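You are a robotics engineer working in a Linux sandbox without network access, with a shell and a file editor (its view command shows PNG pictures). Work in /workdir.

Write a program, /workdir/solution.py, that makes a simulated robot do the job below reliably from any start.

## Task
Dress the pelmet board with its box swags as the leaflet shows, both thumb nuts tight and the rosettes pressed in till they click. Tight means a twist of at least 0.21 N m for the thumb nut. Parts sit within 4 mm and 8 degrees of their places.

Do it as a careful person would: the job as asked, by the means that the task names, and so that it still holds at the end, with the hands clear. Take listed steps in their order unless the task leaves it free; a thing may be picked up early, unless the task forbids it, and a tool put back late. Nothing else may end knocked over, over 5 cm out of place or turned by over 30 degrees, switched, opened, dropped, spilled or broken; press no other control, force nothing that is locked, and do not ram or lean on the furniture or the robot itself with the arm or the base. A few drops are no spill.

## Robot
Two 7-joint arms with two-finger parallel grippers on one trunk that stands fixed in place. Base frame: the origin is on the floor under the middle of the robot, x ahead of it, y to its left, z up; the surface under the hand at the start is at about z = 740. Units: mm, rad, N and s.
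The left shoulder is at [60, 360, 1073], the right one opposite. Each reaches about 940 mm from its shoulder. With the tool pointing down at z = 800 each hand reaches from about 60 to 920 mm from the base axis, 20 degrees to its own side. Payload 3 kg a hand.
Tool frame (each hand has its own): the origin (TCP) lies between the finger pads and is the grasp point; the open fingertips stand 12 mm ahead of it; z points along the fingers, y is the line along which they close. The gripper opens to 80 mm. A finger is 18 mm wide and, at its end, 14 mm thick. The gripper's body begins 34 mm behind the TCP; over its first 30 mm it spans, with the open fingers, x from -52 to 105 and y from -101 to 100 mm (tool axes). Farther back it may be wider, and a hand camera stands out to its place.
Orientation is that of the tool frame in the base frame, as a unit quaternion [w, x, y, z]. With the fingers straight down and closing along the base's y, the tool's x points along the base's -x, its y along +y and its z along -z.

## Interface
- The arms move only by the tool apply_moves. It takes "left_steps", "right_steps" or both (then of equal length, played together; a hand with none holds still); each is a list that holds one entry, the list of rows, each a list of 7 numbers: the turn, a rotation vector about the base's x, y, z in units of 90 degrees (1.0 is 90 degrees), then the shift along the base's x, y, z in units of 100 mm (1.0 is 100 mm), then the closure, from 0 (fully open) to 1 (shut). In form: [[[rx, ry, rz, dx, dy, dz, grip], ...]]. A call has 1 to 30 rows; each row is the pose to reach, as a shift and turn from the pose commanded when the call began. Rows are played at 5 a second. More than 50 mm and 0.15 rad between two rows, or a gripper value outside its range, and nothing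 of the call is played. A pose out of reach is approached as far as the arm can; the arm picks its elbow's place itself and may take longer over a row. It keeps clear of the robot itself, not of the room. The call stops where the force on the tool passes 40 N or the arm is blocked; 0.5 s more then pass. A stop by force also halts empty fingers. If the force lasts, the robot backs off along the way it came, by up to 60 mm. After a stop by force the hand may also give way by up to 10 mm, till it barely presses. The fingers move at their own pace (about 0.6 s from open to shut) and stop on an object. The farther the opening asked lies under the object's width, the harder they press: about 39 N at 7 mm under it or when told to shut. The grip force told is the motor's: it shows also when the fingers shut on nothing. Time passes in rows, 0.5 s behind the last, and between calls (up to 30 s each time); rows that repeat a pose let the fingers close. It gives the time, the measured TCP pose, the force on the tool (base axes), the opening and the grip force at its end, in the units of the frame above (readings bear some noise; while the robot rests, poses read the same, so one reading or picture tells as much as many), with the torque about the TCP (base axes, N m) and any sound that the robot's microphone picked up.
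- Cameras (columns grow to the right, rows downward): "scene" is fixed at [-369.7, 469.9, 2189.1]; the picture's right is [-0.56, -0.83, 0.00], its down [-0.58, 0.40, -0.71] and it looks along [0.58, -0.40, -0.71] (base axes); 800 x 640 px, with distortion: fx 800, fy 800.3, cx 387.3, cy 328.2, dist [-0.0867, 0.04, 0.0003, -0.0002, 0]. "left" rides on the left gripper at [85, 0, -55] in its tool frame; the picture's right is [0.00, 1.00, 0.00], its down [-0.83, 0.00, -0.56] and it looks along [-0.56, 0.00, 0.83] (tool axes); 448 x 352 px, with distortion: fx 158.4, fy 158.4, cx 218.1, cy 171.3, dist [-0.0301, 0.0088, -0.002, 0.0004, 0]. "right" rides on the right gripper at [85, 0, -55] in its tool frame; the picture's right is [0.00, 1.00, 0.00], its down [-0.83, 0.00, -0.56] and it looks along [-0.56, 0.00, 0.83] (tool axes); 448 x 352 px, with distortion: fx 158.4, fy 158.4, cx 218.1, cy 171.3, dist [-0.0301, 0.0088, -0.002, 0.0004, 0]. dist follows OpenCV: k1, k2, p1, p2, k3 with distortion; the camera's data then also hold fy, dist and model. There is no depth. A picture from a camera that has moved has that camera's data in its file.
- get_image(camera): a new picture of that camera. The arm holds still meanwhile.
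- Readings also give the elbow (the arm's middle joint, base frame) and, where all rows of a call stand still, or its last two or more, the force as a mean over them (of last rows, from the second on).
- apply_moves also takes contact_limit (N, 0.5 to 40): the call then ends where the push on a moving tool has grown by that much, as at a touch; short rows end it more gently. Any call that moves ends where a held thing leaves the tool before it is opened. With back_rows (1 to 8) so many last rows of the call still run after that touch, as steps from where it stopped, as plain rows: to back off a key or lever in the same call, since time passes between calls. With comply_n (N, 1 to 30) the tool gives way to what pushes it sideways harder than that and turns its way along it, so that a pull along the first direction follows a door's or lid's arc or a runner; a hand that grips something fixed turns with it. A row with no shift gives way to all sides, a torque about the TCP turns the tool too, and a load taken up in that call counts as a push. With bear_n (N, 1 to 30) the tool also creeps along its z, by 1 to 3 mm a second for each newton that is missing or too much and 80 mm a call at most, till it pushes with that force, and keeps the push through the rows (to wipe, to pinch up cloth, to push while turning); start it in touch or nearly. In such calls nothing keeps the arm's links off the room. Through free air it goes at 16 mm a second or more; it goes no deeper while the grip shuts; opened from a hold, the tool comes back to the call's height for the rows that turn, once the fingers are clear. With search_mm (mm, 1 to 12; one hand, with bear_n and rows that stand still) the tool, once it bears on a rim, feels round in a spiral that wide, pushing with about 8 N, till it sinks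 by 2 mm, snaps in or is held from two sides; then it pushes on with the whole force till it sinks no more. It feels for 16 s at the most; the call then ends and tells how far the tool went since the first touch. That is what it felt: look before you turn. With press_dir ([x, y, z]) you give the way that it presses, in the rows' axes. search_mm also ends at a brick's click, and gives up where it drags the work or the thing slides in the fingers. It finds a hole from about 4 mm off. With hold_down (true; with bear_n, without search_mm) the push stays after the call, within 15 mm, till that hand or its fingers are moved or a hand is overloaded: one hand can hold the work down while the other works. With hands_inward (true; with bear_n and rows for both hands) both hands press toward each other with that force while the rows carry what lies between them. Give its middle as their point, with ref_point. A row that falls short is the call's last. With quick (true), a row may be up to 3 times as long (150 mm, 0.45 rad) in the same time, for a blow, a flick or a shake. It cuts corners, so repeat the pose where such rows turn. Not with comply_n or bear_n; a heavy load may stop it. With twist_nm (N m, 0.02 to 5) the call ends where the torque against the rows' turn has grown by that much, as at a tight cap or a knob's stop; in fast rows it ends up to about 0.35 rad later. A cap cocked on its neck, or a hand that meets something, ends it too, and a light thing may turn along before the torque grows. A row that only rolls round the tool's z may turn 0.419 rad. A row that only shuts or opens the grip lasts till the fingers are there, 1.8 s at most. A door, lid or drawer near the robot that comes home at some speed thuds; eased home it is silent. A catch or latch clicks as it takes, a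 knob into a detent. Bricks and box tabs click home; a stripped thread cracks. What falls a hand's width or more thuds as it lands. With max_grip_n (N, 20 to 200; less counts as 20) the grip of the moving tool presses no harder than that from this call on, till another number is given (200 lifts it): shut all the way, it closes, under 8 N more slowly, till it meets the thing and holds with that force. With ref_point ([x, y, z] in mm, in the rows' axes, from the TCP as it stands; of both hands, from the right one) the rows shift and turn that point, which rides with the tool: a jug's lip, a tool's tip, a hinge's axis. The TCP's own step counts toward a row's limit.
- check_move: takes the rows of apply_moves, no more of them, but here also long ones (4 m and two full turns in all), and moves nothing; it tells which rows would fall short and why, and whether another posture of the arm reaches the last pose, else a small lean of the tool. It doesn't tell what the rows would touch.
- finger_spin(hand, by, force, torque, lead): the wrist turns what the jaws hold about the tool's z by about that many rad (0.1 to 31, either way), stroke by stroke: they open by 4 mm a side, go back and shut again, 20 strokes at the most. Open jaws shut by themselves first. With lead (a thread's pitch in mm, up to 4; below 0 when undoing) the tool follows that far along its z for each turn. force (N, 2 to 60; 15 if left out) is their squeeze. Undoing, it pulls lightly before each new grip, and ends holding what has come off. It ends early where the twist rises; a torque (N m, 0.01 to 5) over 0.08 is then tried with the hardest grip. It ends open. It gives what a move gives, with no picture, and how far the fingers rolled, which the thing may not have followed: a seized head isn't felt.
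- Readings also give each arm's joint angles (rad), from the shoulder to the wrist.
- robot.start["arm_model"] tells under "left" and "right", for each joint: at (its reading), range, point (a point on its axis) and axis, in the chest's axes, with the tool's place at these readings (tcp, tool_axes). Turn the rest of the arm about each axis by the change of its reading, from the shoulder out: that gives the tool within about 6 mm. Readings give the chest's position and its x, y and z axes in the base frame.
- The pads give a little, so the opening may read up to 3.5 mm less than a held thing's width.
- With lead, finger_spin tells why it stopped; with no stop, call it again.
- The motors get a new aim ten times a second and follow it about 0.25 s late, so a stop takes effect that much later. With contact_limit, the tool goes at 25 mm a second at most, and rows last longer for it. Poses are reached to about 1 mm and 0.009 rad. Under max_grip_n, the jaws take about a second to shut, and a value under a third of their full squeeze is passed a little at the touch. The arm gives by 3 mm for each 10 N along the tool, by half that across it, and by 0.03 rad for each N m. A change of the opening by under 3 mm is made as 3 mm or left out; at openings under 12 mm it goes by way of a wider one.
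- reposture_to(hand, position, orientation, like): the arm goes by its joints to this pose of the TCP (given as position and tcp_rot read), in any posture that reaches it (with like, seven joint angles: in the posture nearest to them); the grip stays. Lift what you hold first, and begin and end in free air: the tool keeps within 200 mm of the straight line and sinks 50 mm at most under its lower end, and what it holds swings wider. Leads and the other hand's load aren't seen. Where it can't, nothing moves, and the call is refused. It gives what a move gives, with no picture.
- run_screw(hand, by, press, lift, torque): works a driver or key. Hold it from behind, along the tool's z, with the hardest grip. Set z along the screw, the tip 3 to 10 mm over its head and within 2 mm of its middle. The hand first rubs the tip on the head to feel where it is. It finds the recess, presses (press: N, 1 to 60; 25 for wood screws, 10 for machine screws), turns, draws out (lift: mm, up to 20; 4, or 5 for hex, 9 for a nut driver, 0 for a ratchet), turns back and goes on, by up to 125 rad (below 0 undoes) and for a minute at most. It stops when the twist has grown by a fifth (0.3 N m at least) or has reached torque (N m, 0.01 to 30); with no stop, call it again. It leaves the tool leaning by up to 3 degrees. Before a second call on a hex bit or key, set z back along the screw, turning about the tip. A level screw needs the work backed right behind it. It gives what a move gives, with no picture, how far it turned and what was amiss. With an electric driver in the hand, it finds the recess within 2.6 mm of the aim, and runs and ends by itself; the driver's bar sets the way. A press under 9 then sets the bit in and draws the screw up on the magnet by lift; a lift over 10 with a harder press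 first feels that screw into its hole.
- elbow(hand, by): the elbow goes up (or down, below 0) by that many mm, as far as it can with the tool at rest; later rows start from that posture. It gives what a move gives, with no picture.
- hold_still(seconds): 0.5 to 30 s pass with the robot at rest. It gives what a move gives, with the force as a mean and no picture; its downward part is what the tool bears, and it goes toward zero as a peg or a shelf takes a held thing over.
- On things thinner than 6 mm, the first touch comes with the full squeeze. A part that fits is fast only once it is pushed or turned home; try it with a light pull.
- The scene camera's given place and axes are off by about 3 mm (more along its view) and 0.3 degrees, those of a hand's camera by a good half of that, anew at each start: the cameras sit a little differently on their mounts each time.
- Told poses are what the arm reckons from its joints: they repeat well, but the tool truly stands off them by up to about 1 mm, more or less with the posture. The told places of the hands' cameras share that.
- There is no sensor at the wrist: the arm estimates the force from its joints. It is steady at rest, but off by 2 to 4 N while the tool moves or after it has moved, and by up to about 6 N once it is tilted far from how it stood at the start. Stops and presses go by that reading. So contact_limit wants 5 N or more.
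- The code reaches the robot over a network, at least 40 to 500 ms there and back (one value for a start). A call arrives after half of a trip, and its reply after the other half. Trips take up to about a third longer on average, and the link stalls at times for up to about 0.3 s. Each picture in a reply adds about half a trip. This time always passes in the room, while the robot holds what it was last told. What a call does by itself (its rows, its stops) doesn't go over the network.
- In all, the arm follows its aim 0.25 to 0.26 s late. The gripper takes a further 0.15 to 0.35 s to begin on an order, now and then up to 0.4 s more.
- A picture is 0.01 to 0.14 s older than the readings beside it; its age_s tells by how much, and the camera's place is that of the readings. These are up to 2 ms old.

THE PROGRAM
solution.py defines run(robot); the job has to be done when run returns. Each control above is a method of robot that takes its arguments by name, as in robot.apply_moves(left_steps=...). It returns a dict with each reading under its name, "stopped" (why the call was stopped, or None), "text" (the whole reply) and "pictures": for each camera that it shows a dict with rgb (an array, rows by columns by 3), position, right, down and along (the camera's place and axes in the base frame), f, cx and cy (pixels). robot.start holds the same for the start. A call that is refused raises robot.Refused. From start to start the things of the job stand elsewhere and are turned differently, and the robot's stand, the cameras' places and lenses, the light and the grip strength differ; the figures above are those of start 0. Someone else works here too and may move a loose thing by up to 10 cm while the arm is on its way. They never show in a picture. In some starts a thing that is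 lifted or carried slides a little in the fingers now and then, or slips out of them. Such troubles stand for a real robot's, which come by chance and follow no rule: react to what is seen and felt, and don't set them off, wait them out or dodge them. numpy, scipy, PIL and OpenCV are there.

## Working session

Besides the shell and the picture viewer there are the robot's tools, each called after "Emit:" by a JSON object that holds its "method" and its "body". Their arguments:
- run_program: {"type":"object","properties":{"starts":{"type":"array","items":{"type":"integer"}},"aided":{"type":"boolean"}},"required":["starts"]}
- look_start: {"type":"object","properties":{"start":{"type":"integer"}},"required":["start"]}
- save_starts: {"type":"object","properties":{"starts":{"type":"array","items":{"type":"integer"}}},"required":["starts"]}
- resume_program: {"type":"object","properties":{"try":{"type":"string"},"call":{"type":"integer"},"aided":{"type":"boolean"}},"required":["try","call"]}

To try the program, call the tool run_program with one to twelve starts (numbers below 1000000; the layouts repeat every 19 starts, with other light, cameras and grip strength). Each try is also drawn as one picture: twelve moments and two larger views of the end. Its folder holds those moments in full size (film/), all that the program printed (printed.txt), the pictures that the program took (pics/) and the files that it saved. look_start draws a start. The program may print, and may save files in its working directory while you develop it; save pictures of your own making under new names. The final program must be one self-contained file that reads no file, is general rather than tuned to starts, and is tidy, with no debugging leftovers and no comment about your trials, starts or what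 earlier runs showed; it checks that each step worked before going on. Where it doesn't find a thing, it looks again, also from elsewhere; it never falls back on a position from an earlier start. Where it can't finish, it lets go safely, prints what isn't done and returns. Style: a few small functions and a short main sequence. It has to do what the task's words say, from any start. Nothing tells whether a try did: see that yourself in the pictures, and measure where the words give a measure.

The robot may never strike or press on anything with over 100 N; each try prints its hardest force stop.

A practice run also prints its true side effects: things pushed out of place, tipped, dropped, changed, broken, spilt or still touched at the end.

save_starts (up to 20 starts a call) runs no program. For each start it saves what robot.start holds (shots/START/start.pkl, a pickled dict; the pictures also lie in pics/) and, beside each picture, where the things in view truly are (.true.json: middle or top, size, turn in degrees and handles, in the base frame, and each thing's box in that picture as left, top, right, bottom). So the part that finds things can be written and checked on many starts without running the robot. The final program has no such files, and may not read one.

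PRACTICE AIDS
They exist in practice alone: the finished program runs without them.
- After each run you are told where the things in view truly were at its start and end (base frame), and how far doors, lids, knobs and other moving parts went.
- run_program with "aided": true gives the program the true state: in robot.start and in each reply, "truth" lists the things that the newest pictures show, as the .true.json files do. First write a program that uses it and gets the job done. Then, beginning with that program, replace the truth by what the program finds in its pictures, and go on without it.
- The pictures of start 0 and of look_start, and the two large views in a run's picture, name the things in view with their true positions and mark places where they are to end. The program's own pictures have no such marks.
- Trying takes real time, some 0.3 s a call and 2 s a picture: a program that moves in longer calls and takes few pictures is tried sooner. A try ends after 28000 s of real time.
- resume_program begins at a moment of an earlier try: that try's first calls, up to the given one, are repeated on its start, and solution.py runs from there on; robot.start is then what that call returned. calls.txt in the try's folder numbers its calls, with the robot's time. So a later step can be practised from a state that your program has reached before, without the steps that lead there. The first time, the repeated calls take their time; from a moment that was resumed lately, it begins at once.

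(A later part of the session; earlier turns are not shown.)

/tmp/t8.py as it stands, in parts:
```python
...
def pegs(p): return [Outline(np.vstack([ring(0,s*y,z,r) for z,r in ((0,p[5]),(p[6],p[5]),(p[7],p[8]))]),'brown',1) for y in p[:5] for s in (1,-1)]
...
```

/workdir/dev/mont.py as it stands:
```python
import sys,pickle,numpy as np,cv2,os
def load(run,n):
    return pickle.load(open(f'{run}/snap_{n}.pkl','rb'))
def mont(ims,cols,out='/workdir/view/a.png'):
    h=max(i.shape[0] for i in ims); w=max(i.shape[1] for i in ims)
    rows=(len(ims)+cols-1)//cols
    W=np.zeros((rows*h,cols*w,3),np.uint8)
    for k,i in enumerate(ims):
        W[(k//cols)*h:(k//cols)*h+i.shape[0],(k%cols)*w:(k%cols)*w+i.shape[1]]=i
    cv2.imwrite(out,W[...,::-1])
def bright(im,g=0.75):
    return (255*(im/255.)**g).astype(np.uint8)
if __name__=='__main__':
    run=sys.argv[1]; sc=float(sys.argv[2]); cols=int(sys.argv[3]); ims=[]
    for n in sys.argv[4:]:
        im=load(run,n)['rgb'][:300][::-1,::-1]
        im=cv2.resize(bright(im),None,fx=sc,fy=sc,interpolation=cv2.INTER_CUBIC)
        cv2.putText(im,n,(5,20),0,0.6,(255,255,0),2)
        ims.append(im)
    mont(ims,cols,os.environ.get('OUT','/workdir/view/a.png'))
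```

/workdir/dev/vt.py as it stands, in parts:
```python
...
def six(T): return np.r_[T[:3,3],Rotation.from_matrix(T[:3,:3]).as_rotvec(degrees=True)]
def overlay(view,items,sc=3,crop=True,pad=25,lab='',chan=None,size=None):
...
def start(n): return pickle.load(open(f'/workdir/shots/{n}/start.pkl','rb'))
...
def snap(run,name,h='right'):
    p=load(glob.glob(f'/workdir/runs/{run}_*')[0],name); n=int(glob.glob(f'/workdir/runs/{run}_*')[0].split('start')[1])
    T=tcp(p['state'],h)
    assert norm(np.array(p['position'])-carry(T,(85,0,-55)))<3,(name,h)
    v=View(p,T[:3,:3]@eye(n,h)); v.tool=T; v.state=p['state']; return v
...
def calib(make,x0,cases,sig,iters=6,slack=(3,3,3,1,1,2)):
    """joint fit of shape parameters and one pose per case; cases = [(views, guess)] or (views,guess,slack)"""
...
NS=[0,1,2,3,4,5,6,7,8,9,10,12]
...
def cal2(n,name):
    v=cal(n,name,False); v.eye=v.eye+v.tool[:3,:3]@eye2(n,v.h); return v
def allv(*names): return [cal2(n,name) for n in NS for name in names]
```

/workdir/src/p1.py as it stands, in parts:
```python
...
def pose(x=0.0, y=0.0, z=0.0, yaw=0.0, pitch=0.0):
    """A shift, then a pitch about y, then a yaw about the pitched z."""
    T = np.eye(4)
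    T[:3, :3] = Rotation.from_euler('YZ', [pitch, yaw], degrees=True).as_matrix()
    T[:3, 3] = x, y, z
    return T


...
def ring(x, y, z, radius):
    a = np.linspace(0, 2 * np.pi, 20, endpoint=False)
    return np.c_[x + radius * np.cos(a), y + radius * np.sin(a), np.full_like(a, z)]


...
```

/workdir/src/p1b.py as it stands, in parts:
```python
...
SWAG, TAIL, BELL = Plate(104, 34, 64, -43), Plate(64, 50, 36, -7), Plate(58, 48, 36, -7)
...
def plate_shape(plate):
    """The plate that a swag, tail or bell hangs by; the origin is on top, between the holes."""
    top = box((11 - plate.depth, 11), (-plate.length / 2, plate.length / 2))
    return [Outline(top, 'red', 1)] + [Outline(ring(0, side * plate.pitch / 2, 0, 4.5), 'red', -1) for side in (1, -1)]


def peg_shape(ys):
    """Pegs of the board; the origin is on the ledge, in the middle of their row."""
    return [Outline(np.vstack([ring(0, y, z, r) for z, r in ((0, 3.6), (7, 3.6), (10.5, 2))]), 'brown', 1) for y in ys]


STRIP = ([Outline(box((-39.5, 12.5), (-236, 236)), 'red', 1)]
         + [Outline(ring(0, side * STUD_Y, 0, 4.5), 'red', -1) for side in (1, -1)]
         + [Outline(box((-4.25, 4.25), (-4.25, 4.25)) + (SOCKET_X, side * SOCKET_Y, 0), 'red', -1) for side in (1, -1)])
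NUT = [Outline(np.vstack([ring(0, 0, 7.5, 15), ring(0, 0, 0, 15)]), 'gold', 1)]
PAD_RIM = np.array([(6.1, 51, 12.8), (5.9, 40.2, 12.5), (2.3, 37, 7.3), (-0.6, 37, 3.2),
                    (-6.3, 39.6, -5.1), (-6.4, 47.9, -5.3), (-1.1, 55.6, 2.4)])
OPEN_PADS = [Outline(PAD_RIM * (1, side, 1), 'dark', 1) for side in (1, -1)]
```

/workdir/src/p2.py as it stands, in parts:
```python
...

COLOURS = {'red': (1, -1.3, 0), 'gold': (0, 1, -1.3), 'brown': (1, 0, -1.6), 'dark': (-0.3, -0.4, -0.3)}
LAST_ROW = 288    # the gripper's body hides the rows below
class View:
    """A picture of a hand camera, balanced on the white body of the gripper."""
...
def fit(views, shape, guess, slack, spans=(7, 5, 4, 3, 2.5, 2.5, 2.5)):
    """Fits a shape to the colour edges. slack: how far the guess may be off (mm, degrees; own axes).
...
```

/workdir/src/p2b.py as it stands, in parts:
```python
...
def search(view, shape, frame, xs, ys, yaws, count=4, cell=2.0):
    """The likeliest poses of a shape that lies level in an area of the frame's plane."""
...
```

View /workdir/view/a.png

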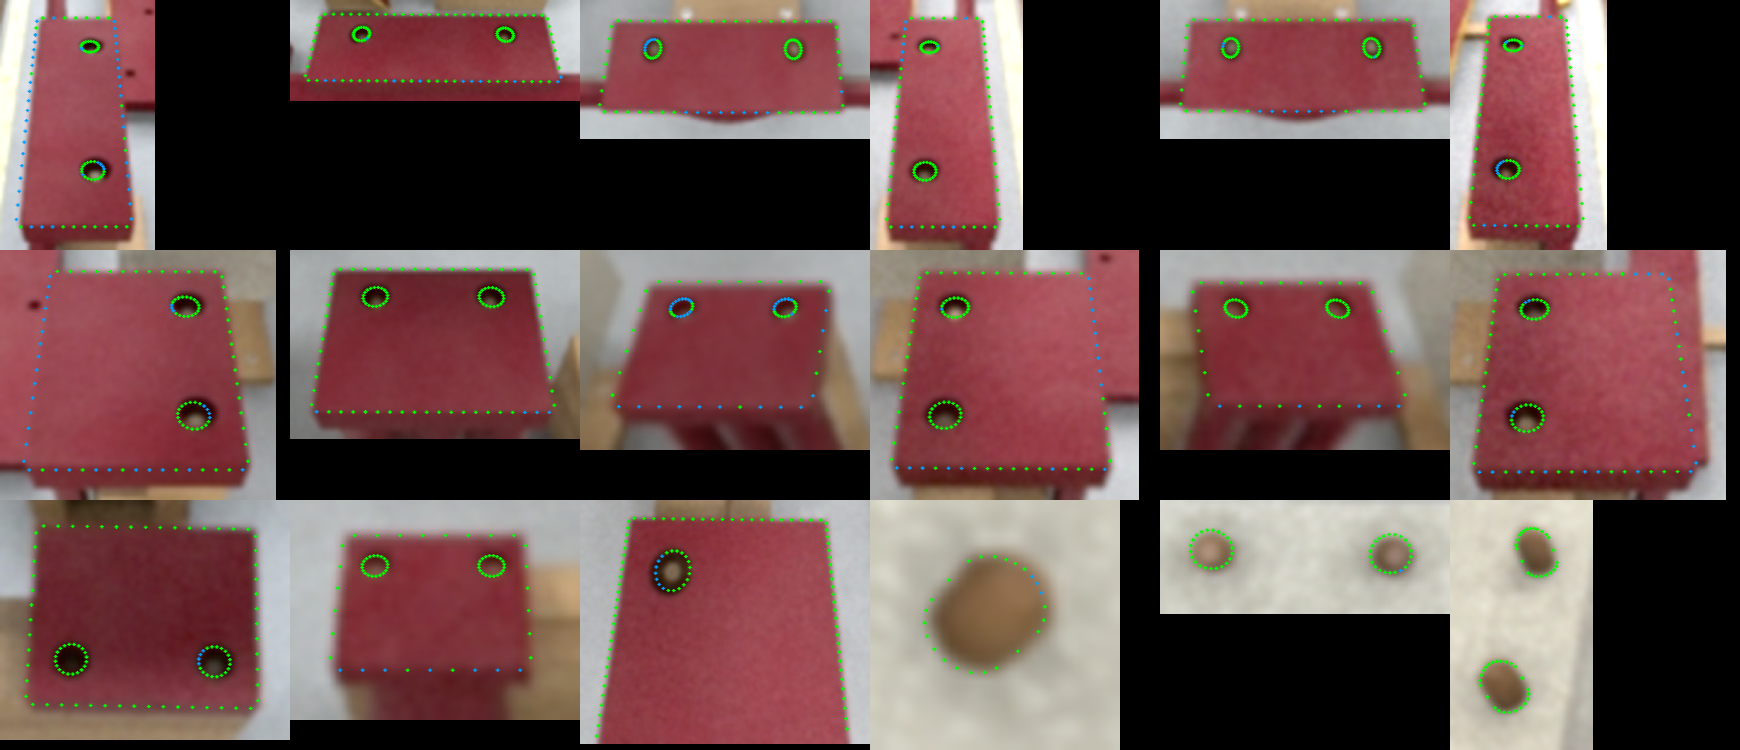

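```bash
cd /workdir && python3 - <<'EOF'
import re
s=open('src/p1b.py').read()
s=s.replace("""PAD_RIM = np.array([(6.1, 51, 12.8), (5.9, 40.2, 12.5), (2.3, 37, 7.3), (-0.6, 37, 3.2),
                    (-6.3, 39.6, -5.1), (-6.4, 47.9, -5.3), (-1.1, 55.6, 2.4)])""","""PAD_RIM = np.array([(6.2, 51, 12.5), (6.0, 40.2, 12.2), (2.4, 37, 7.0), (-0.5, 37, 2.9),
                    (-6.2, 39.6, -5.4), (-6.3, 47.9, -5.6), (-1.0, 55.6, 2.1)])""")
s=s.replace("0, 4.5), 'red'","0, 4), 'red'").replace("((0, 3.6), (7, 3.6), (10.5, 2))","((0, 3.8), (7.3, 3.8), (9.5, 2.6))")
open('src/p1b.py','w').write(s)
s=open('src/p2.py').read()
s=s.replace("COLOURS = {'red': (1, -1.3, 0), 'gold': (0, 1, -1.3), 'brown': (1, 0, -1.6), 'dark': (-0.3, -0.4, -0.3)}","""COLOURS = {'red': (1, -1.3, 0), 'gold': (0, 1, -1.3), 'brown': (1, 0, -1.6), 'dark': (-0.3, -0.4, -0.3),
           'gilt': (-0.8, 1.6, -0.8), 'steel': (-1, 0, 1.25)}""")
open('src/p2.py','w').write(s)
EOF
cat > /tmp/t9.py <<'EOF'
exec(open('/workdir/dev/vt.py').read())
S=(9,9,9,.05,.05,.3); ims=[]
def show(make,x,C,Ts,k=4,chan=None,kc=9):
    for c,T in list(zip(C,Ts))[:kc]:
        for v in c[0][:k]: ims.append(overlay(v,[(make(x),T)],size=(290,250),pad=8,chan=chan))
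def nut(p): return [Outline(np.vstack([ring(0,0,0,p[0]),ring(0,0,-p[1],p[0])]),'gold',1),Outline(ring(0,0,0,p[2]),'gold',-1)]
C=[]
for n in NS:
    V=[cal2(n,k) for k in ('R_nut0','R_nut0b','R_nut0c','R_table')]
    c=[t['centre'] for t in V[0].state['truth'] if 'nut' in t['name']]; c=min(c,key=lambda c:norm(np.array(c)-V[0].tool[:3,3]))
    C.append((V,pose(c[0],c[1],753),(9,9,9,.05,.05,.05)))
x,Ts=calib(nut,np.array([14.6,9,3.9]),C,3.,4); a=np.array([six(inv(c[1])@T)[:3] for c,T in zip(C,Ts)]); print('nut',x,a.mean(0),a.std(0)); show(nut,x,C,Ts,4,kc=1)
def stud(p): return [Outline(np.vstack([ring(p[0],s*p[1],z,p[2]) for z in (p[3],p[4])]),'steel',1) for s in (1,-1)]
C=[(allv('R_studL','R_studR','R_strippegs','R_swagpegs','L_swagpegs','L_bellpegs'),pose(736.9,-150.27,924.6),(.01,3,.01,.01,.01,.01))]
x,Ts=calib(stud,np.array([27,110,4,12,38]),C,np.array([3,3,3,.01,3]),4); print('stud',x,six(Ts[0]))
for i,k in ((0,0),(2,1),(3,1),(5,0)):
    for ch in (None,'steel'): ims.append(overlay(C[0][0][i],[([stud(x)[k]],Ts[0])],size=(290,250),pad=8,chan=ch))
def ros(p): 
    disc=ring(0,0,0,p[3])[:,[2,0,1]]
    return [Outline(box((-45,p[0]),(-p[1],p[1])),'gilt',1),
            Outline(np.vstack([disc+(p[2],0,p[4]),disc+(p[2]-p[5],0,p[4])]),'gold',1),
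            Outline(np.vstack([ring(0,0,0,p[7])[:,[2,0,1]]+(p[6],0,p[4]),ring(0,0,0,p[7]*.6)[:,[2,0,1]]+(p[6]-p[8],0,p[4])]),'red',1)]
C=[(allv('R_roshigh','R_roslow','R_rosside','R_swag'),pose(784.5,y,821),(.01,3,3,.1,1,.3)) for y in (-554,-626)]
x,Ts=calib(ros,np.array([7,7,-46,21,-7.5,4,-55,7,2.]),C,3.,4); print('ros',x,[six(T) for T in Ts]); show(ros,x,C,Ts,4,kc=1); show(ros,x,C,Ts,2,'gilt',kc=1)
def strip(p): return ([Outline(box((p[0],p[1]), (-p[2], p[2])), 'red', 1)]
         + [Outline(ring(0, side * p[3], 0, p[4]), 'red', -1) for side in (1, -1)]
         + [Outline(box((-p[5], p[5]), (-p[5], p[5])) + (p[6], side * p[7], 0), 'red', -1) for side in (1, -1)])
C=[]
for n in NS:
    V=[cal2(n,k) for k in ('R_nut0','R_nut0b','R_nut0c','R_table','R_tailpegs','L_tailpegs','R_swagpegs')]
    t=[t for t in V[3].state['truth'] if 'strip' in t['name']][0]
    g=pose(*t['centre'][:2],761,yaw=t['yaw']+90)@pose(13.5); g,_=fit(V,STRIP,g,(2,2,2,.05,.05,1))
    C.append((V,g,(9,9,9,.05,.05,.5)))
x,Ts=calib(strip,np.array([-39.5,12.5,236,110,4,4,-25,202.3]),C,3.,4); print('strip',x,np.mean([T[2,3] for T in Ts]),np.std([T[2,3] for T in Ts]))
show(strip,x,C,Ts,6,kc=1)
mont(ims,6)
S=(4,4,4,1,1,2)
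for run in ('010','006'):
  for name,h,pl,g in [('right_s_clear','right',SWAG,(737.5,-264,935)),('left_s_clear','left',SWAG,(737.5,-36,935)),('rt_clear','right',TAIL,(737.5,-352,935)),('lt_clear','left',TAIL,(737.5,52,935)),('be_clear','left',BELL,(737.5,-150,935))]:
    if run=='006' and '_s_' in name: continue
    v=snap(run,name,h); T,sh=fit([v],plate_shape(pl),pose(*g),S); print(run,name,six(T),sh)
V=[snap('014','n_front'),snap('014','n_above'),snap('021','n_end'),snap('026','r_front0'),snap('026','r_front1')]
print('strip placed',six(fit(V,strip(x),pose(764,-150,948),(3,3,3,.3,1,.3))[0]))
EOF
time python3 /tmp/t9.py
```

```text
nut [14.69  8.97  3.47] [-0.1  -0.47  0.69] [0.34 0.54 0.42]
stud [ 28.07 110.25   3.5   12.    35.83] [ 736.9  -150.35  924.6     0.      0.     -0.  ]
ros [  7.59   6.85 -46.56  20.45  -8.48   5.03 -55.39   6.38   2.35] [array([ 784.5 , -554.4 ,  822.61,   -0.01,    0.31,    0.54]), array([ 784.5 , -626.72,  822.43,   -0.01,    0.84,   -0.04])]
strip [-37.27  14.68 236.72 110.57   5.02   4.42 -23.17 202.64] 760.6872804620169 0.42031686980804067
010 right_s_clear [ 736.44 -264.75  935.27    0.22   -0.06   -0.26] [0.97 0.4  0.35]
010 left_s_clear [736.74 -35.33 935.55  -0.39   0.07  -0.54] [0.95 0.75 0.65]
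010 rt_clear [ 735.96 -352.14  935.34   -0.43    0.19    0.73] [0.95 0.   0.4 ]
010 lt_clear [738.03  52.14 935.77   0.54   0.41  -0.63] [0.83 1.   0.75]
010 be_clear [ 737.94 -149.76  936.07   -0.05    0.12    0.32] [0.58 1.   0.8 ]
006 rt_clear [ 738.38 -350.77  933.11   -0.36   -0.05    0.17] [0.53 0.35 0.75]
006 lt_clear [737.85  51.25 933.63  -0.24   0.26  -0.05] [0.58 0.65 0.5 ]
006 be_clear [ 737.56 -148.96  935.42   -0.16   -0.11    0.47] [0.91 0.7  0.65]
strip placed [ 762.39 -149.85  946.72   -0.03   -0.35    0.16]
real	1m8.563s
user	1m20.480s
sys	0m0.497s
```

View /workdir/view/a.png

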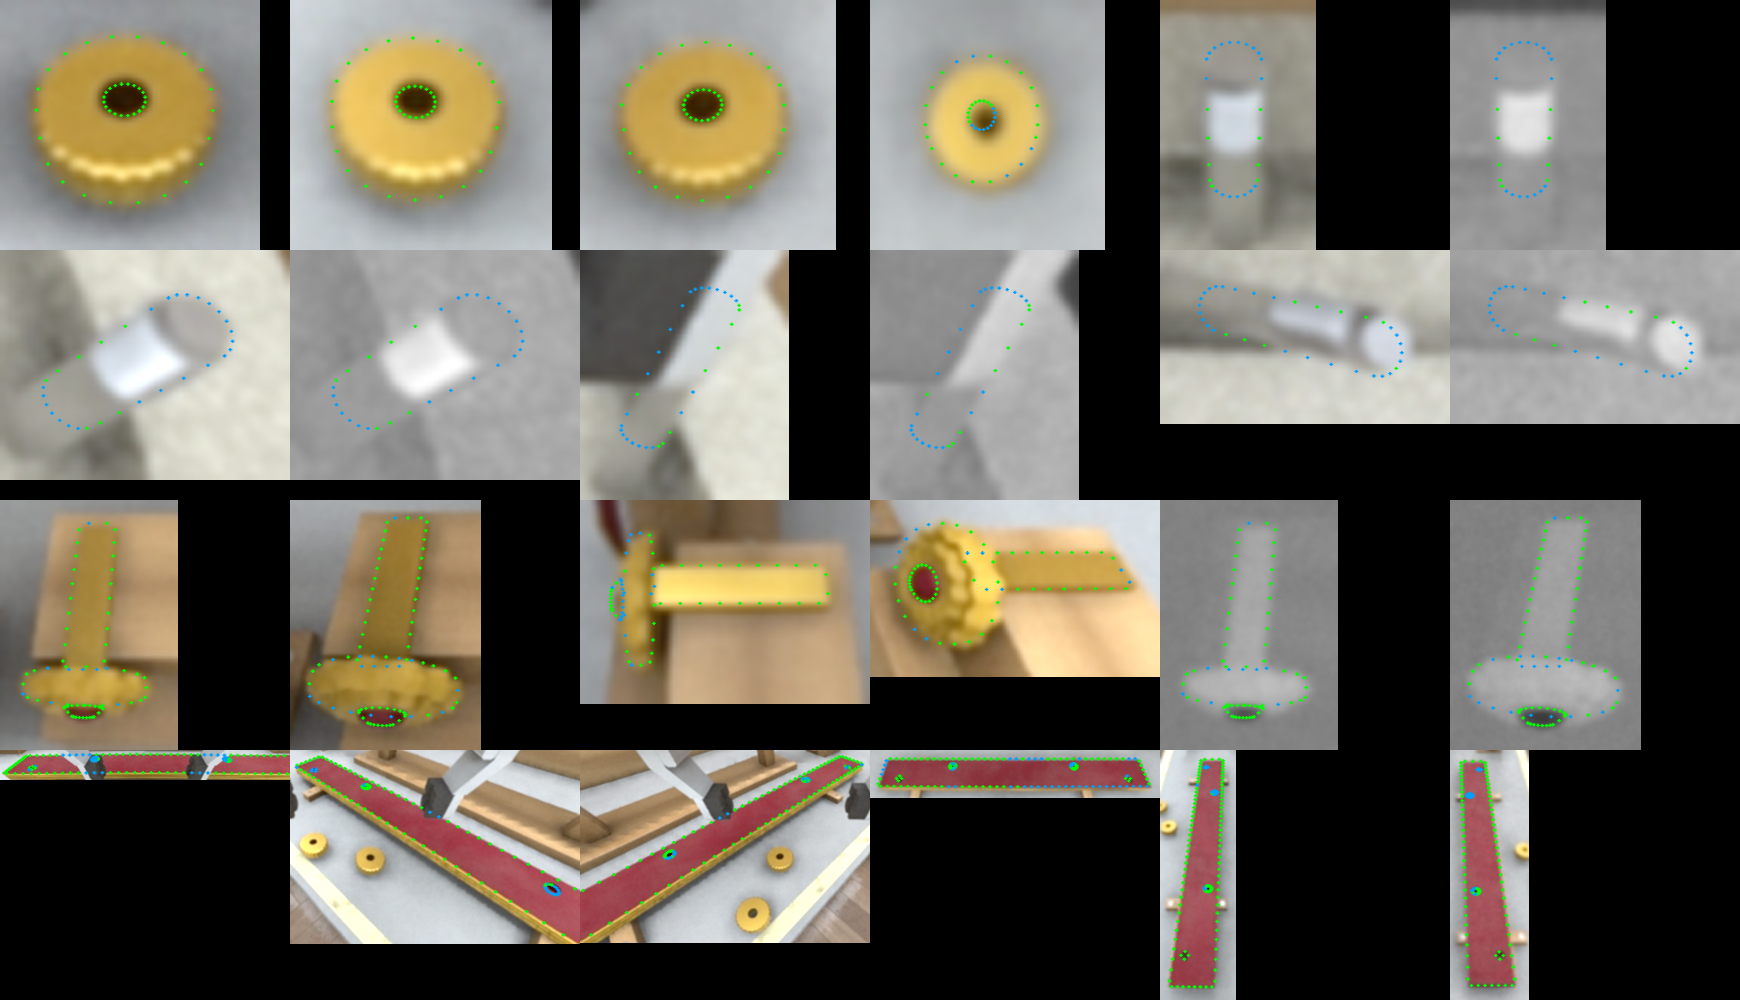

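```bash
cd /workdir && cat > src/p1b.py <<'EOF'
Plate = namedtuple('Plate', 'name length depth pitch rack')    # pitch of its holes; height on its rack

SWAG = Plate('swag', 104.4, 34, 64, -44.3)
TAIL = Plate('tail', 64.4, 50, 36, -8.3)
BELL = Plate('bell', 58, 48.4, 36, -8.3)

# Places in the board's frame, whose origin lies on the ledge in the middle of the row of pegs.
LEDGE_Z = 924.6
PEG_YS = [side * y for y in (18, 82, 146, 184, 220) for side in (1, -1)]
STUD_X, STUD_Y = 27.5, 110
PLATE_SEAT, STRIP_SEAT, NUT_SEAT = 11, 22.3, 37.5
STRIP_REST, NUT_REST, ROSETTE_REST = -164, -171, -102.3
SOCKET_X, SOCKET_Y = -25.3, 202.2    # the square holes, in the strip's frame


def plate_shape(plate):
    """The plate that a swag, tail or bell hangs by; the origin is on top, between the holes."""
    top = box((11.2 - plate.depth, 11.2), (-plate.length / 2, plate.length / 2))
    holes = [Outline(ring(0, side * plate.pitch / 2, 0, 4), 'red', -1) for side in (1, -1)]
    return [Outline(top, 'red', 1)] + holes


def peg_shape(ys):
    levels = (0, 3.8), (7.3, 3.8), (9.5, 2.6)
    return [Outline(np.vstack([ring(0, y, z, r) for z, r in levels]), 'brown', 1) for y in ys]


def rosette_shape(squash=1.0):
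    """Arm, disc and button; the origin is on the arm, over its peg. A grip may squash it along y."""
    def upright(*rings):
        return np.vstack([ring(0, -8.2, x, r)[:, [2, 0, 1]] for x, r in rings]) * (1, squash, 1)
    return [Outline(box((-45, 7.4), (-6.9 * squash, 6.9 * squash)), 'gilt', 1),
            Outline(upright((-46.6, 20.5), (-51.6, 20.5)), 'gold', 1),
            Outline(upright((-55.4, 6.4), (-57.7, 3.8)), 'red', 1)]


SQUARE = box((-4.2, 4.2), (-4.2, 4.2))
STRIP = ([Outline(box((-39.5, 12.5), (-236.3, 236.3)), 'red', 1)]
         + [Outline(ring(0, side * STUD_Y, 0, 4.2), 'red', -1) for side in (1, -1)]
         + [Outline(SQUARE + (SOCKET_X, side * SOCKET_Y, 0), 'red', -1) for side in (1, -1)])
NUT = [Outline(np.vstack([ring(0, 0, 0, 14.7), ring(0, 0, -9, 14.7)]), 'gold', 1),
       Outline(ring(0, 0, 0, 3.7), 'gold', -1)]
PAD_RIM = np.array([(6.2, 51, 12.5), (6.0, 40.2, 12.2), (2.4, 37, 7.0), (-0.5, 37, 2.9),
                    (-6.2, 39.6, -5.4), (-6.3, 47.9, -5.6), (-1.0, 55.6, 2.1)])
OPEN_PADS = [Outline(PAD_RIM * (1, side, 1), 'dark', 1) for side in (1, -1)]
EOF
sed -i "s/^TINTS = .*/TINTS = {'red': (0.05, 0.25), 'gold': (0, 0.12), 'brown': (-0.15, 0.1), 'gilt': (0.01, 0.06)}/" src/p2b.py
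cat > /tmp/t10.py <<'EOF'
exec(open('/workdir/dev/vt.py').read())
import time,os,json
def strip(p): return ([Outline(box((p[0],p[1]), (-236, 236)), 'red', 1)]+ [Outline(ring(0, side * 110, 0, p[2]), 'red', -1) for side in (1, -1)])
C=[]
for run,name,g in (('010','st_mid',(624,-147,761)),('011','st_over',(613,-147,761)),('011','st_lift',(613,-147,781)),('011','st_front',(713,-150,998)),('011','st_above',(764,-150,987))):
    v=snap(run,name); T,sh=fit([v],STRIP[:3],pose(*g),(4,4,4,2,2,2)); print(name,six(T),sh); C.append(([v],T,(3,3,3,2,2,2)))
x,Ts=calib(strip,np.array([-39.5,12.5,4.2]),C,3.,4); print(x)
# coarse search of the strip in start pictures
N=sorted(int(d) for d in os.listdir('/workdir/shots')); t0=time.time()
for n in N[::2]:
    s=start(n); v=View(s['pictures']['right'])
    t=[t for t in json.load(open(f'/workdir/shots/{n}/pics/000_right.true.json'))['things'] if 'strip' in t['name']][0]
    tr=pose(*t['centre'][:2],760.6,yaw=t['yaw']+90)@pose(13.5)
    c=search(v,STRIP[:1],pose(z=760.6),(0,900),(-900,900),np.arange(-90,90,3),2,cell=5)
    r=[fit([v],STRIP,T,(8,8,1,.1,.1,3)) for T in c]
    print(n,[(six(inv(tr)@T)[[0,1,5]].round(),sh[0].round(2)) for T,sh in r])
print(time.time()-t0)
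EOF
time python3 /tmp/t10.py
cat > /tmp/t11.py <<'EOF'
exec(open('/workdir/dev/vt.py').read())
B=pose(736.9,-150.27,924.6); Y=np.arange(-30,31,5)
def rep(v,shape,z,xs,ys,yaws,count,slack):
    c=search(v,shape,B@pose(z=z),xs,ys,yaws,count)
    r=[fit([v],shape,T,slack) for T in c]
    print(v.n,' | '.join(f"{six(T)[[0,1,5]].round()} {sh.round(1)}" for T,sh in r))
S=(4,4,1.5,.1,.1,4)
for tag,name,shape,z,xs,ys,yaws,count in [('swag','R_racks',plate_shape(SWAG),SWAG.rack,(-300,150),(-650,-200),Y,3),('tail','R_racks',plate_shape(TAIL),TAIL.rack,(-300,150),(-650,-200),Y,3),
   ('tailL','L_racks',plate_shape(TAIL),TAIL.rack,(-300,150),(200,650),Y,3),('bell','L_racks',plate_shape(BELL),BELL.rack,(-300,150),(200,650),Y,3),
   ('nut','R_table',NUT,NUT_REST,(-260,20),(-350,350),[0],4),('ros','R_racks',rosette_shape(),ROSETTE_REST,(-300,150),(-650,-200),Y,3)]:
    print(tag)
    for n in NS[::2]: rep(cal2(n,name),shape,z,xs,ys,yaws,count,S)
print('board')
for n in NS[::2]:
    v=cal2(n,'R_board'); c=search(v,peg_shape(PEG_YS),B,(-150,150),(-400,400),np.arange(-20,20.1,1),2)
    print(n,[(six(T)[[0,1,5]].round(1),sh.mean().round(2)) for T,sh in (fit([v],peg_shape(PEG_YS),T,(3,3,3,.05,.05,1)) for T in c)])
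EOF
time python3 /tmp/t11.py
```

```text
st_mid [ 623.54 -147.68  761.64    0.54    0.21    0.06] [1.   0.85 0.75]
st_over [ 618.2  -147.8   759.78   -0.62   -0.7    -0.37] [1.   1.   0.75]
st_lift [ 613.61 -148.34  780.13   -0.79   -0.32   -1.06] [1.  0.  0.6]
st_front [ 714.73 -149.79  995.76   -1.19    0.2    -1.08] [1.   0.   0.55]
st_above [ 764.44 -150.6   986.1    -1.14   -0.33   -0.89] [0.97 0.   0.6 ]
[-38.74  13.12   4.7 ]
0 [(array([-1., -2.,  0.]), np.float64(1.0)), (array([-1., -7.,  0.]), np.float64(0.92))]
2 [(array([-0., -0., -0.]), np.float64(1.0)), (array([-0., 20., -0.]), np.float64(0.84))]
4 [(array([-0.,  1., -0.]), np.float64(1.0)), (array([-0., 26., -0.]), np.float64(0.86))]
6 [(array([-1., -1.,  0.]), np.float64(1.0)), (array([-1., -6.,  0.]), np.float64(0.91))]
8 [(array([ 1., -3., -0.]), np.float64(1.0)), (array([  1., -24.,  -0.]), np.float64(0.84))]
10 [(array([-3., -3., -0.]), np.float64(0.99)), (array([-3.,  3., -0.]), np.float64(0.95))]
12 [(array([-1., -4.,  0.]), np.float64(1.0)), (array([-1., -9.,  0.]), np.float64(0.95))]
14 [(array([-1., -5., -0.]), np.float64(0.96)), (array([-0., 18., -0.]), np.float64(0.9))]
16 [(array([-0.,  1.,  0.]), np.float64(0.95)), (array([ -0., -22.,   0.]), np.float64(0.88))]
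18 [(array([-1., -4.,  0.]), np.float64(0.95)), (array([-1., 12.,  0.]), np.float64(0.88))]
20 [(array([-1.,  1., -0.]), np.float64(0.95)), (array([ -1., -17.,  -1.]), np.float64(0.89))]
22 [(array([-2., -0.,  0.]), np.float64(1.0)), (array([-2., 25.,  0.]), np.float64(0.87))]
24 [(array([-1.,  1.,  0.]), np.float64(1.0)), (array([-1., 21.,  0.]), np.float64(0.88))]
26 [(array([-3., -2.,  0.]), np.float64(1.0)), (array([-3., 20.,  0.]), np.float64(0.88))]
28 [(array([ 2., -6., -0.]), np.float64(1.0)), (array([ 2., 17., -0.]), np.float64(0.89))]
30 [(array([-3.,  2., -0.]), np.float64(1.0)), (array([-3.,  3., -0.]), np.float64(1.0))]
32 [(array([-3., -1., -0.]), np.float64(1.0)), (array([-3., -3., -0.]), np.float64(0.98))]
34 [(array([ 1., -5.,  0.]), np.float64(1.0)), (array([  1., -12.,   0.]), np.float64(0.91))]
36 [(array([ 0., -1., -0.]), np.float64(1.0)), (array([ 0., 23., -0.]), np.float64(0.91))]
38 [(array([-1.,  2., -0.]), np.float64(0.96)), (array([ -1., -21.,  -0.]), np.float64(0.89))]
40 [(array([-1., -3., -0.]), np.float64(1.0)), (array([-1., -5., -0.]), np.float64(0.99))]
42 [(array([ 0.,  1., -0.]), np.float64(1.0)), (array([ 0., -3., -0.]), np.float64(0.96))]
44 [(array([-0., -1.,  0.]), np.float64(1.0)), (array([-0., 21.,  0.]), np.float64(0.87))]
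46 [(array([-0., -0., -0.]), np.float64(0.96)), (array([ -1., -10.,  -0.]), np.float64(0.92))]
48 [(array([-6., -5., -0.]), np.float64(1.0)), (array([-6., 17., -0.]), np.float64(0.86))]
50 [(array([-1.,  2.,  1.]), np.float64(0.96)), (array([-1., -8.,  1.]), np.float64(0.92))]
52 [(array([-1.,  1., -0.]), np.float64(0.95)), (array([ -1., -23.,  -0.]), np.float64(0.88))]
54 [(array([ 3., -4.,  0.]), np.float64(1.0)), (array([  3., -23.,  -0.]), np.float64(0.91))]
56 [(array([-3., -1.,  0.]), np.float64(1.0)), (array([-3., 20.,  0.]), np.float64(0.87))]
91 [(array([-0., -1.,  0.]), np.float64(1.0)), (array([ -0., -19.,   0.]), np.float64(0.89))]
6.81773042678833
swag
0 [ 596. -536.    0.] [0.8 0.9 1. ] | [ 634. -406.   -0.] [0.9 0.2 0. ] | [ 596. -513.   -2.] [0.5 0.3 0. ]
2 [ 595. -535.    0.] [0.8 0.7 1. ] | [ 635. -400.   -1.] [0.7 0.6 0. ] | [ 595. -512.   -2.] [0.5 0.3 0. ]
4 [ 595. -535.   -0.] [0.9 0.4 0.6] | [ 629. -383.   -9.] [0.9 0.  0. ] | [ 595. -511.   -1.] [0.6 0.3 0. ]
6 [ 596. -537.    0.] [0.8 1.  1. ] | [ 660. -391.    2.] [0.9 0.  0. ] | [ 596. -513.   -2.] [0.5 0.4 0. ]
8 [ 597. -537.    0.] [0.8 1.  0.9] | [ 631. -404.   -2.] [0.7 0.7 0. ] | [ 597. -561.    2.] [0.5 0.  0.2]
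10 [ 596. -535.   -0.] [0.9 1.  1. ] | [ 596. -511.   -2.] [0.6 0.3 0. ] | [ 633. -384.    1.] [0.9 0.  0. ]
tail
0 [ 744. -462.    0.] [0.8 1.  1. ] | [ 594. -548.    0.] [0.3 0.  0.4] | [ 613. -531.   -4.] [0.3 0.2 0. ]
2 [ 744. -461.    1.] [0.8 0.9 1. ] | [ 593. -546.    0.] [0.3 0.  0.4] | [ 613. -527.   -4.] [0.4 0.  0. ]
4 [ 744. -460.   -0.] [0.7 1.  1. ] | [ 593. -546.    0.] [0.3 0.  0.4] | [ 613. -527.   -5.] [0.3 0.  0. ]
6 [ 744. -462.    0.] [0.8 1.  1. ] | [ 593. -548.    0.] [0.2 0.  0.4] | [ 614. -529.   -4.] [0.4 0.  0. ]
8 [ 745. -463.   -0.] [0.9 1.  1. ] | [ 623. -439.   -4.] [0.3 0.  0. ] | [ 614. -529.   -4.] [0.4 0.  0. ]
10 [ 746. -461.    0.] [0.8 1.  1. ] | [ 594. -547.    0.] [0.2 0.  0.5] | [ 614. -527.   -5.] [0.3 0.  0. ]
tailL
0 [746. 160.  -0.] [0.9 1.  1. ] | [745. 259.   1.] [0.5 1.  1. ] | [628. 110.   0.] [0.4 0.  0. ]
2 [744. 161.   0.] [0.9 1.  1. ] | [744. 260.  -1.] [0.5 0.9 1. ] | [593. 228.   0.] [0.2 0.  0.5]
4 [745. 160.   0.] [0.8 1.  1. ] | [745. 258.   1.] [0.5 0.8 0.8] | [594. 227.   0.] [0.2 0.  0.5]
6 [745. 160.   0.] [0.9 1.  1. ] | [745. 258.   1.] [0.4 1.  0.8] | [594. 228.  -0.] [0.3 0.  0.4]
8 [745. 159.  -0.] [0.8 1.  1. ] | [745. 259.  -0.] [0.5 0.8 1. ] | [594. 224.  -0.] [0.4 0.  0.3]
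10 [746. 161.  -0.] [0.9 0.9 1. ] | [746. 261.  -1.] [0.4 0.7 0.8] | [595. 228.   0.] [0.3 0.  0.4]
bell
0 [746. 160.  -0.] [0.4 1.  1. ] | [746. 260.   1.] [0.8 1.  1. ] | [612. 226.   5.] [0.2 0.  0.2]
2 [744. 161.   1.] [0.4 1.  1. ] | [744. 260.  -1.] [0.8 1.  1. ] | [611. 227.   5.] [0.2 0.  0. ]
4 [745. 160.   1.] [0.3 0.9 1. ] | [745. 260.   0.] [0.7 0.9 1. ] | [674. 127.  -9.] [0.4 0.  0. ]
6 [745. 160.   0.] [0.4 1.  1. ] | [746. 259.   0.] [0.8 1.  1. ] | [612. 223.   5.] [0.3 0.  0. ]
8 [744. 159.  -0.] [0.4 1.  0.8] | [745. 259.  -0.] [0.8 1.  1. ] | [612. 226.   5.] [0.2 0.  0. ]
10 [746. 161.  -0.] [0.4 0.8 1. ] | [746. 260.   0.] [0.8 0.8 1. ] | [622. 134.   1.] [0.4 0.  0. ]
nut
0 [547. -92.  -0.] [1. 1.] | [ 575. -150.   -0.] [1. 1.] | [628.  -6.  -0.] [0.2 0.4] | [ 626. -297.    0.] [0.1 0.4]
2 [ 571. -209.   -0.] [1. 1.] | [ 584. -142.   -0.] [1. 1.] | [ 631. -294.    0.] [0.1 0.3] | [631.  -4.  -0.] [0.1 0.4]
4 [ 550. -140.   -0.] [1. 1.] | [553. -64.   0.] [1. 1.] | [ 623. -297.   -0.] [0.2 0.4] | [655.   4.   0.] [0.5 0.4]
6 [ 558. -125.   -0.] [1. 1.] | [ 561. -235.   -0.] [1. 0.] | [ 667. -297.    0.] [0.1 0.4] | [655.  -8.   0.] [0.2 0.4]
8 [ 557. -192.    0.] [1. 1.] | [ 560. -124.   -0.] [1. 1.] | [ 625. -298.    0.] [0.1 0.4] | [630.  -8.  -0.] [0.1 0.3]
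10 [ 576. -243.    0.] [1.  0.9] | [ 543. -120.    0.] [0.6 0.4] | [ 624. -298.    0.] [0.2 0.3] | [620.  -3.  -0.] [0.2 0.3]
ros
0 [ 784. -556.   -0.] [0.9 0.8 1. ] | [ 784. -628.   -1.] [0.9 0.7 1. ] | [ 763. -555.  -19.] [0.4 0.  0.3]
2 [ 783. -553.    1.] [0.9 0.9 1. ] | [ 784. -626.   -0.] [0.9 0.9 1. ] | [ 764. -554.  -19.] [0.6 0.  0.1]
4 [ 784. -553.    2.] [0.9 0.7 1. ] | [ 784. -626.   -1.] [0.9 0.8 1. ] | [ 761. -555.  -20.] [0.4 0.1 0.1]
6 [ 785. -629.   -2.] [0.9 0.9 1. ] | [ 785. -555.    2.] [0.9 0.9 1. ] | [ 758. -556.  -19.] [0.4 0.  0.2]
8 [ 786. -629.   -1.] [0.9 0.9 1. ] | [ 786. -556.    1.] [0.9 0.8 1. ] | [ 755. -556.  -24.] [0.4 0.3 0.3]
10 [ 784. -628.   -2.] [0.9 0.9 1. ] | [ 785. -554.    2.] [0.9 0.9 1. ] | [ 756. -553.  -20.] [0.3 0.2 0.3]
board
0 [(array([ 736.1, -150.8,    0.2]), np.float64(1.0)), (array([ 736.3, -314.8,    0. ]), np.float64(0.42))]
2 [(array([ 735.9, -149.8,    0.1]), np.float64(1.0)), (array([ 736.4, -314.4,   -0.1]), np.float64(0.49))]
4 [(array([ 736. , -149.6,   -0. ]), np.float64(1.0)), (array([ 735.9, -314.1,   -0.2]), np.float64(0.45))]
6 [(array([ 736.6, -151.3,    0.1]), np.float64(1.0)), (array([ 737. , -316.3,   -0.2]), np.float64(0.45))]
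8 [(array([ 737.4, -152.2,    0.2]), np.float64(1.0)), (array([736.9,  12.3,   0.3]), np.float64(0.45))]
10 [(array([ 736.3, -150.2,   -0.1]), np.float64(1.0)), (array([736.8,  14.1,  -0. ]), np.float64(0.45))]
real	0m8.024s
user	0m8.881s
sys	0m0.088s

real	0m6.712s
user	0m6.726s
sys	0m0.172s
```

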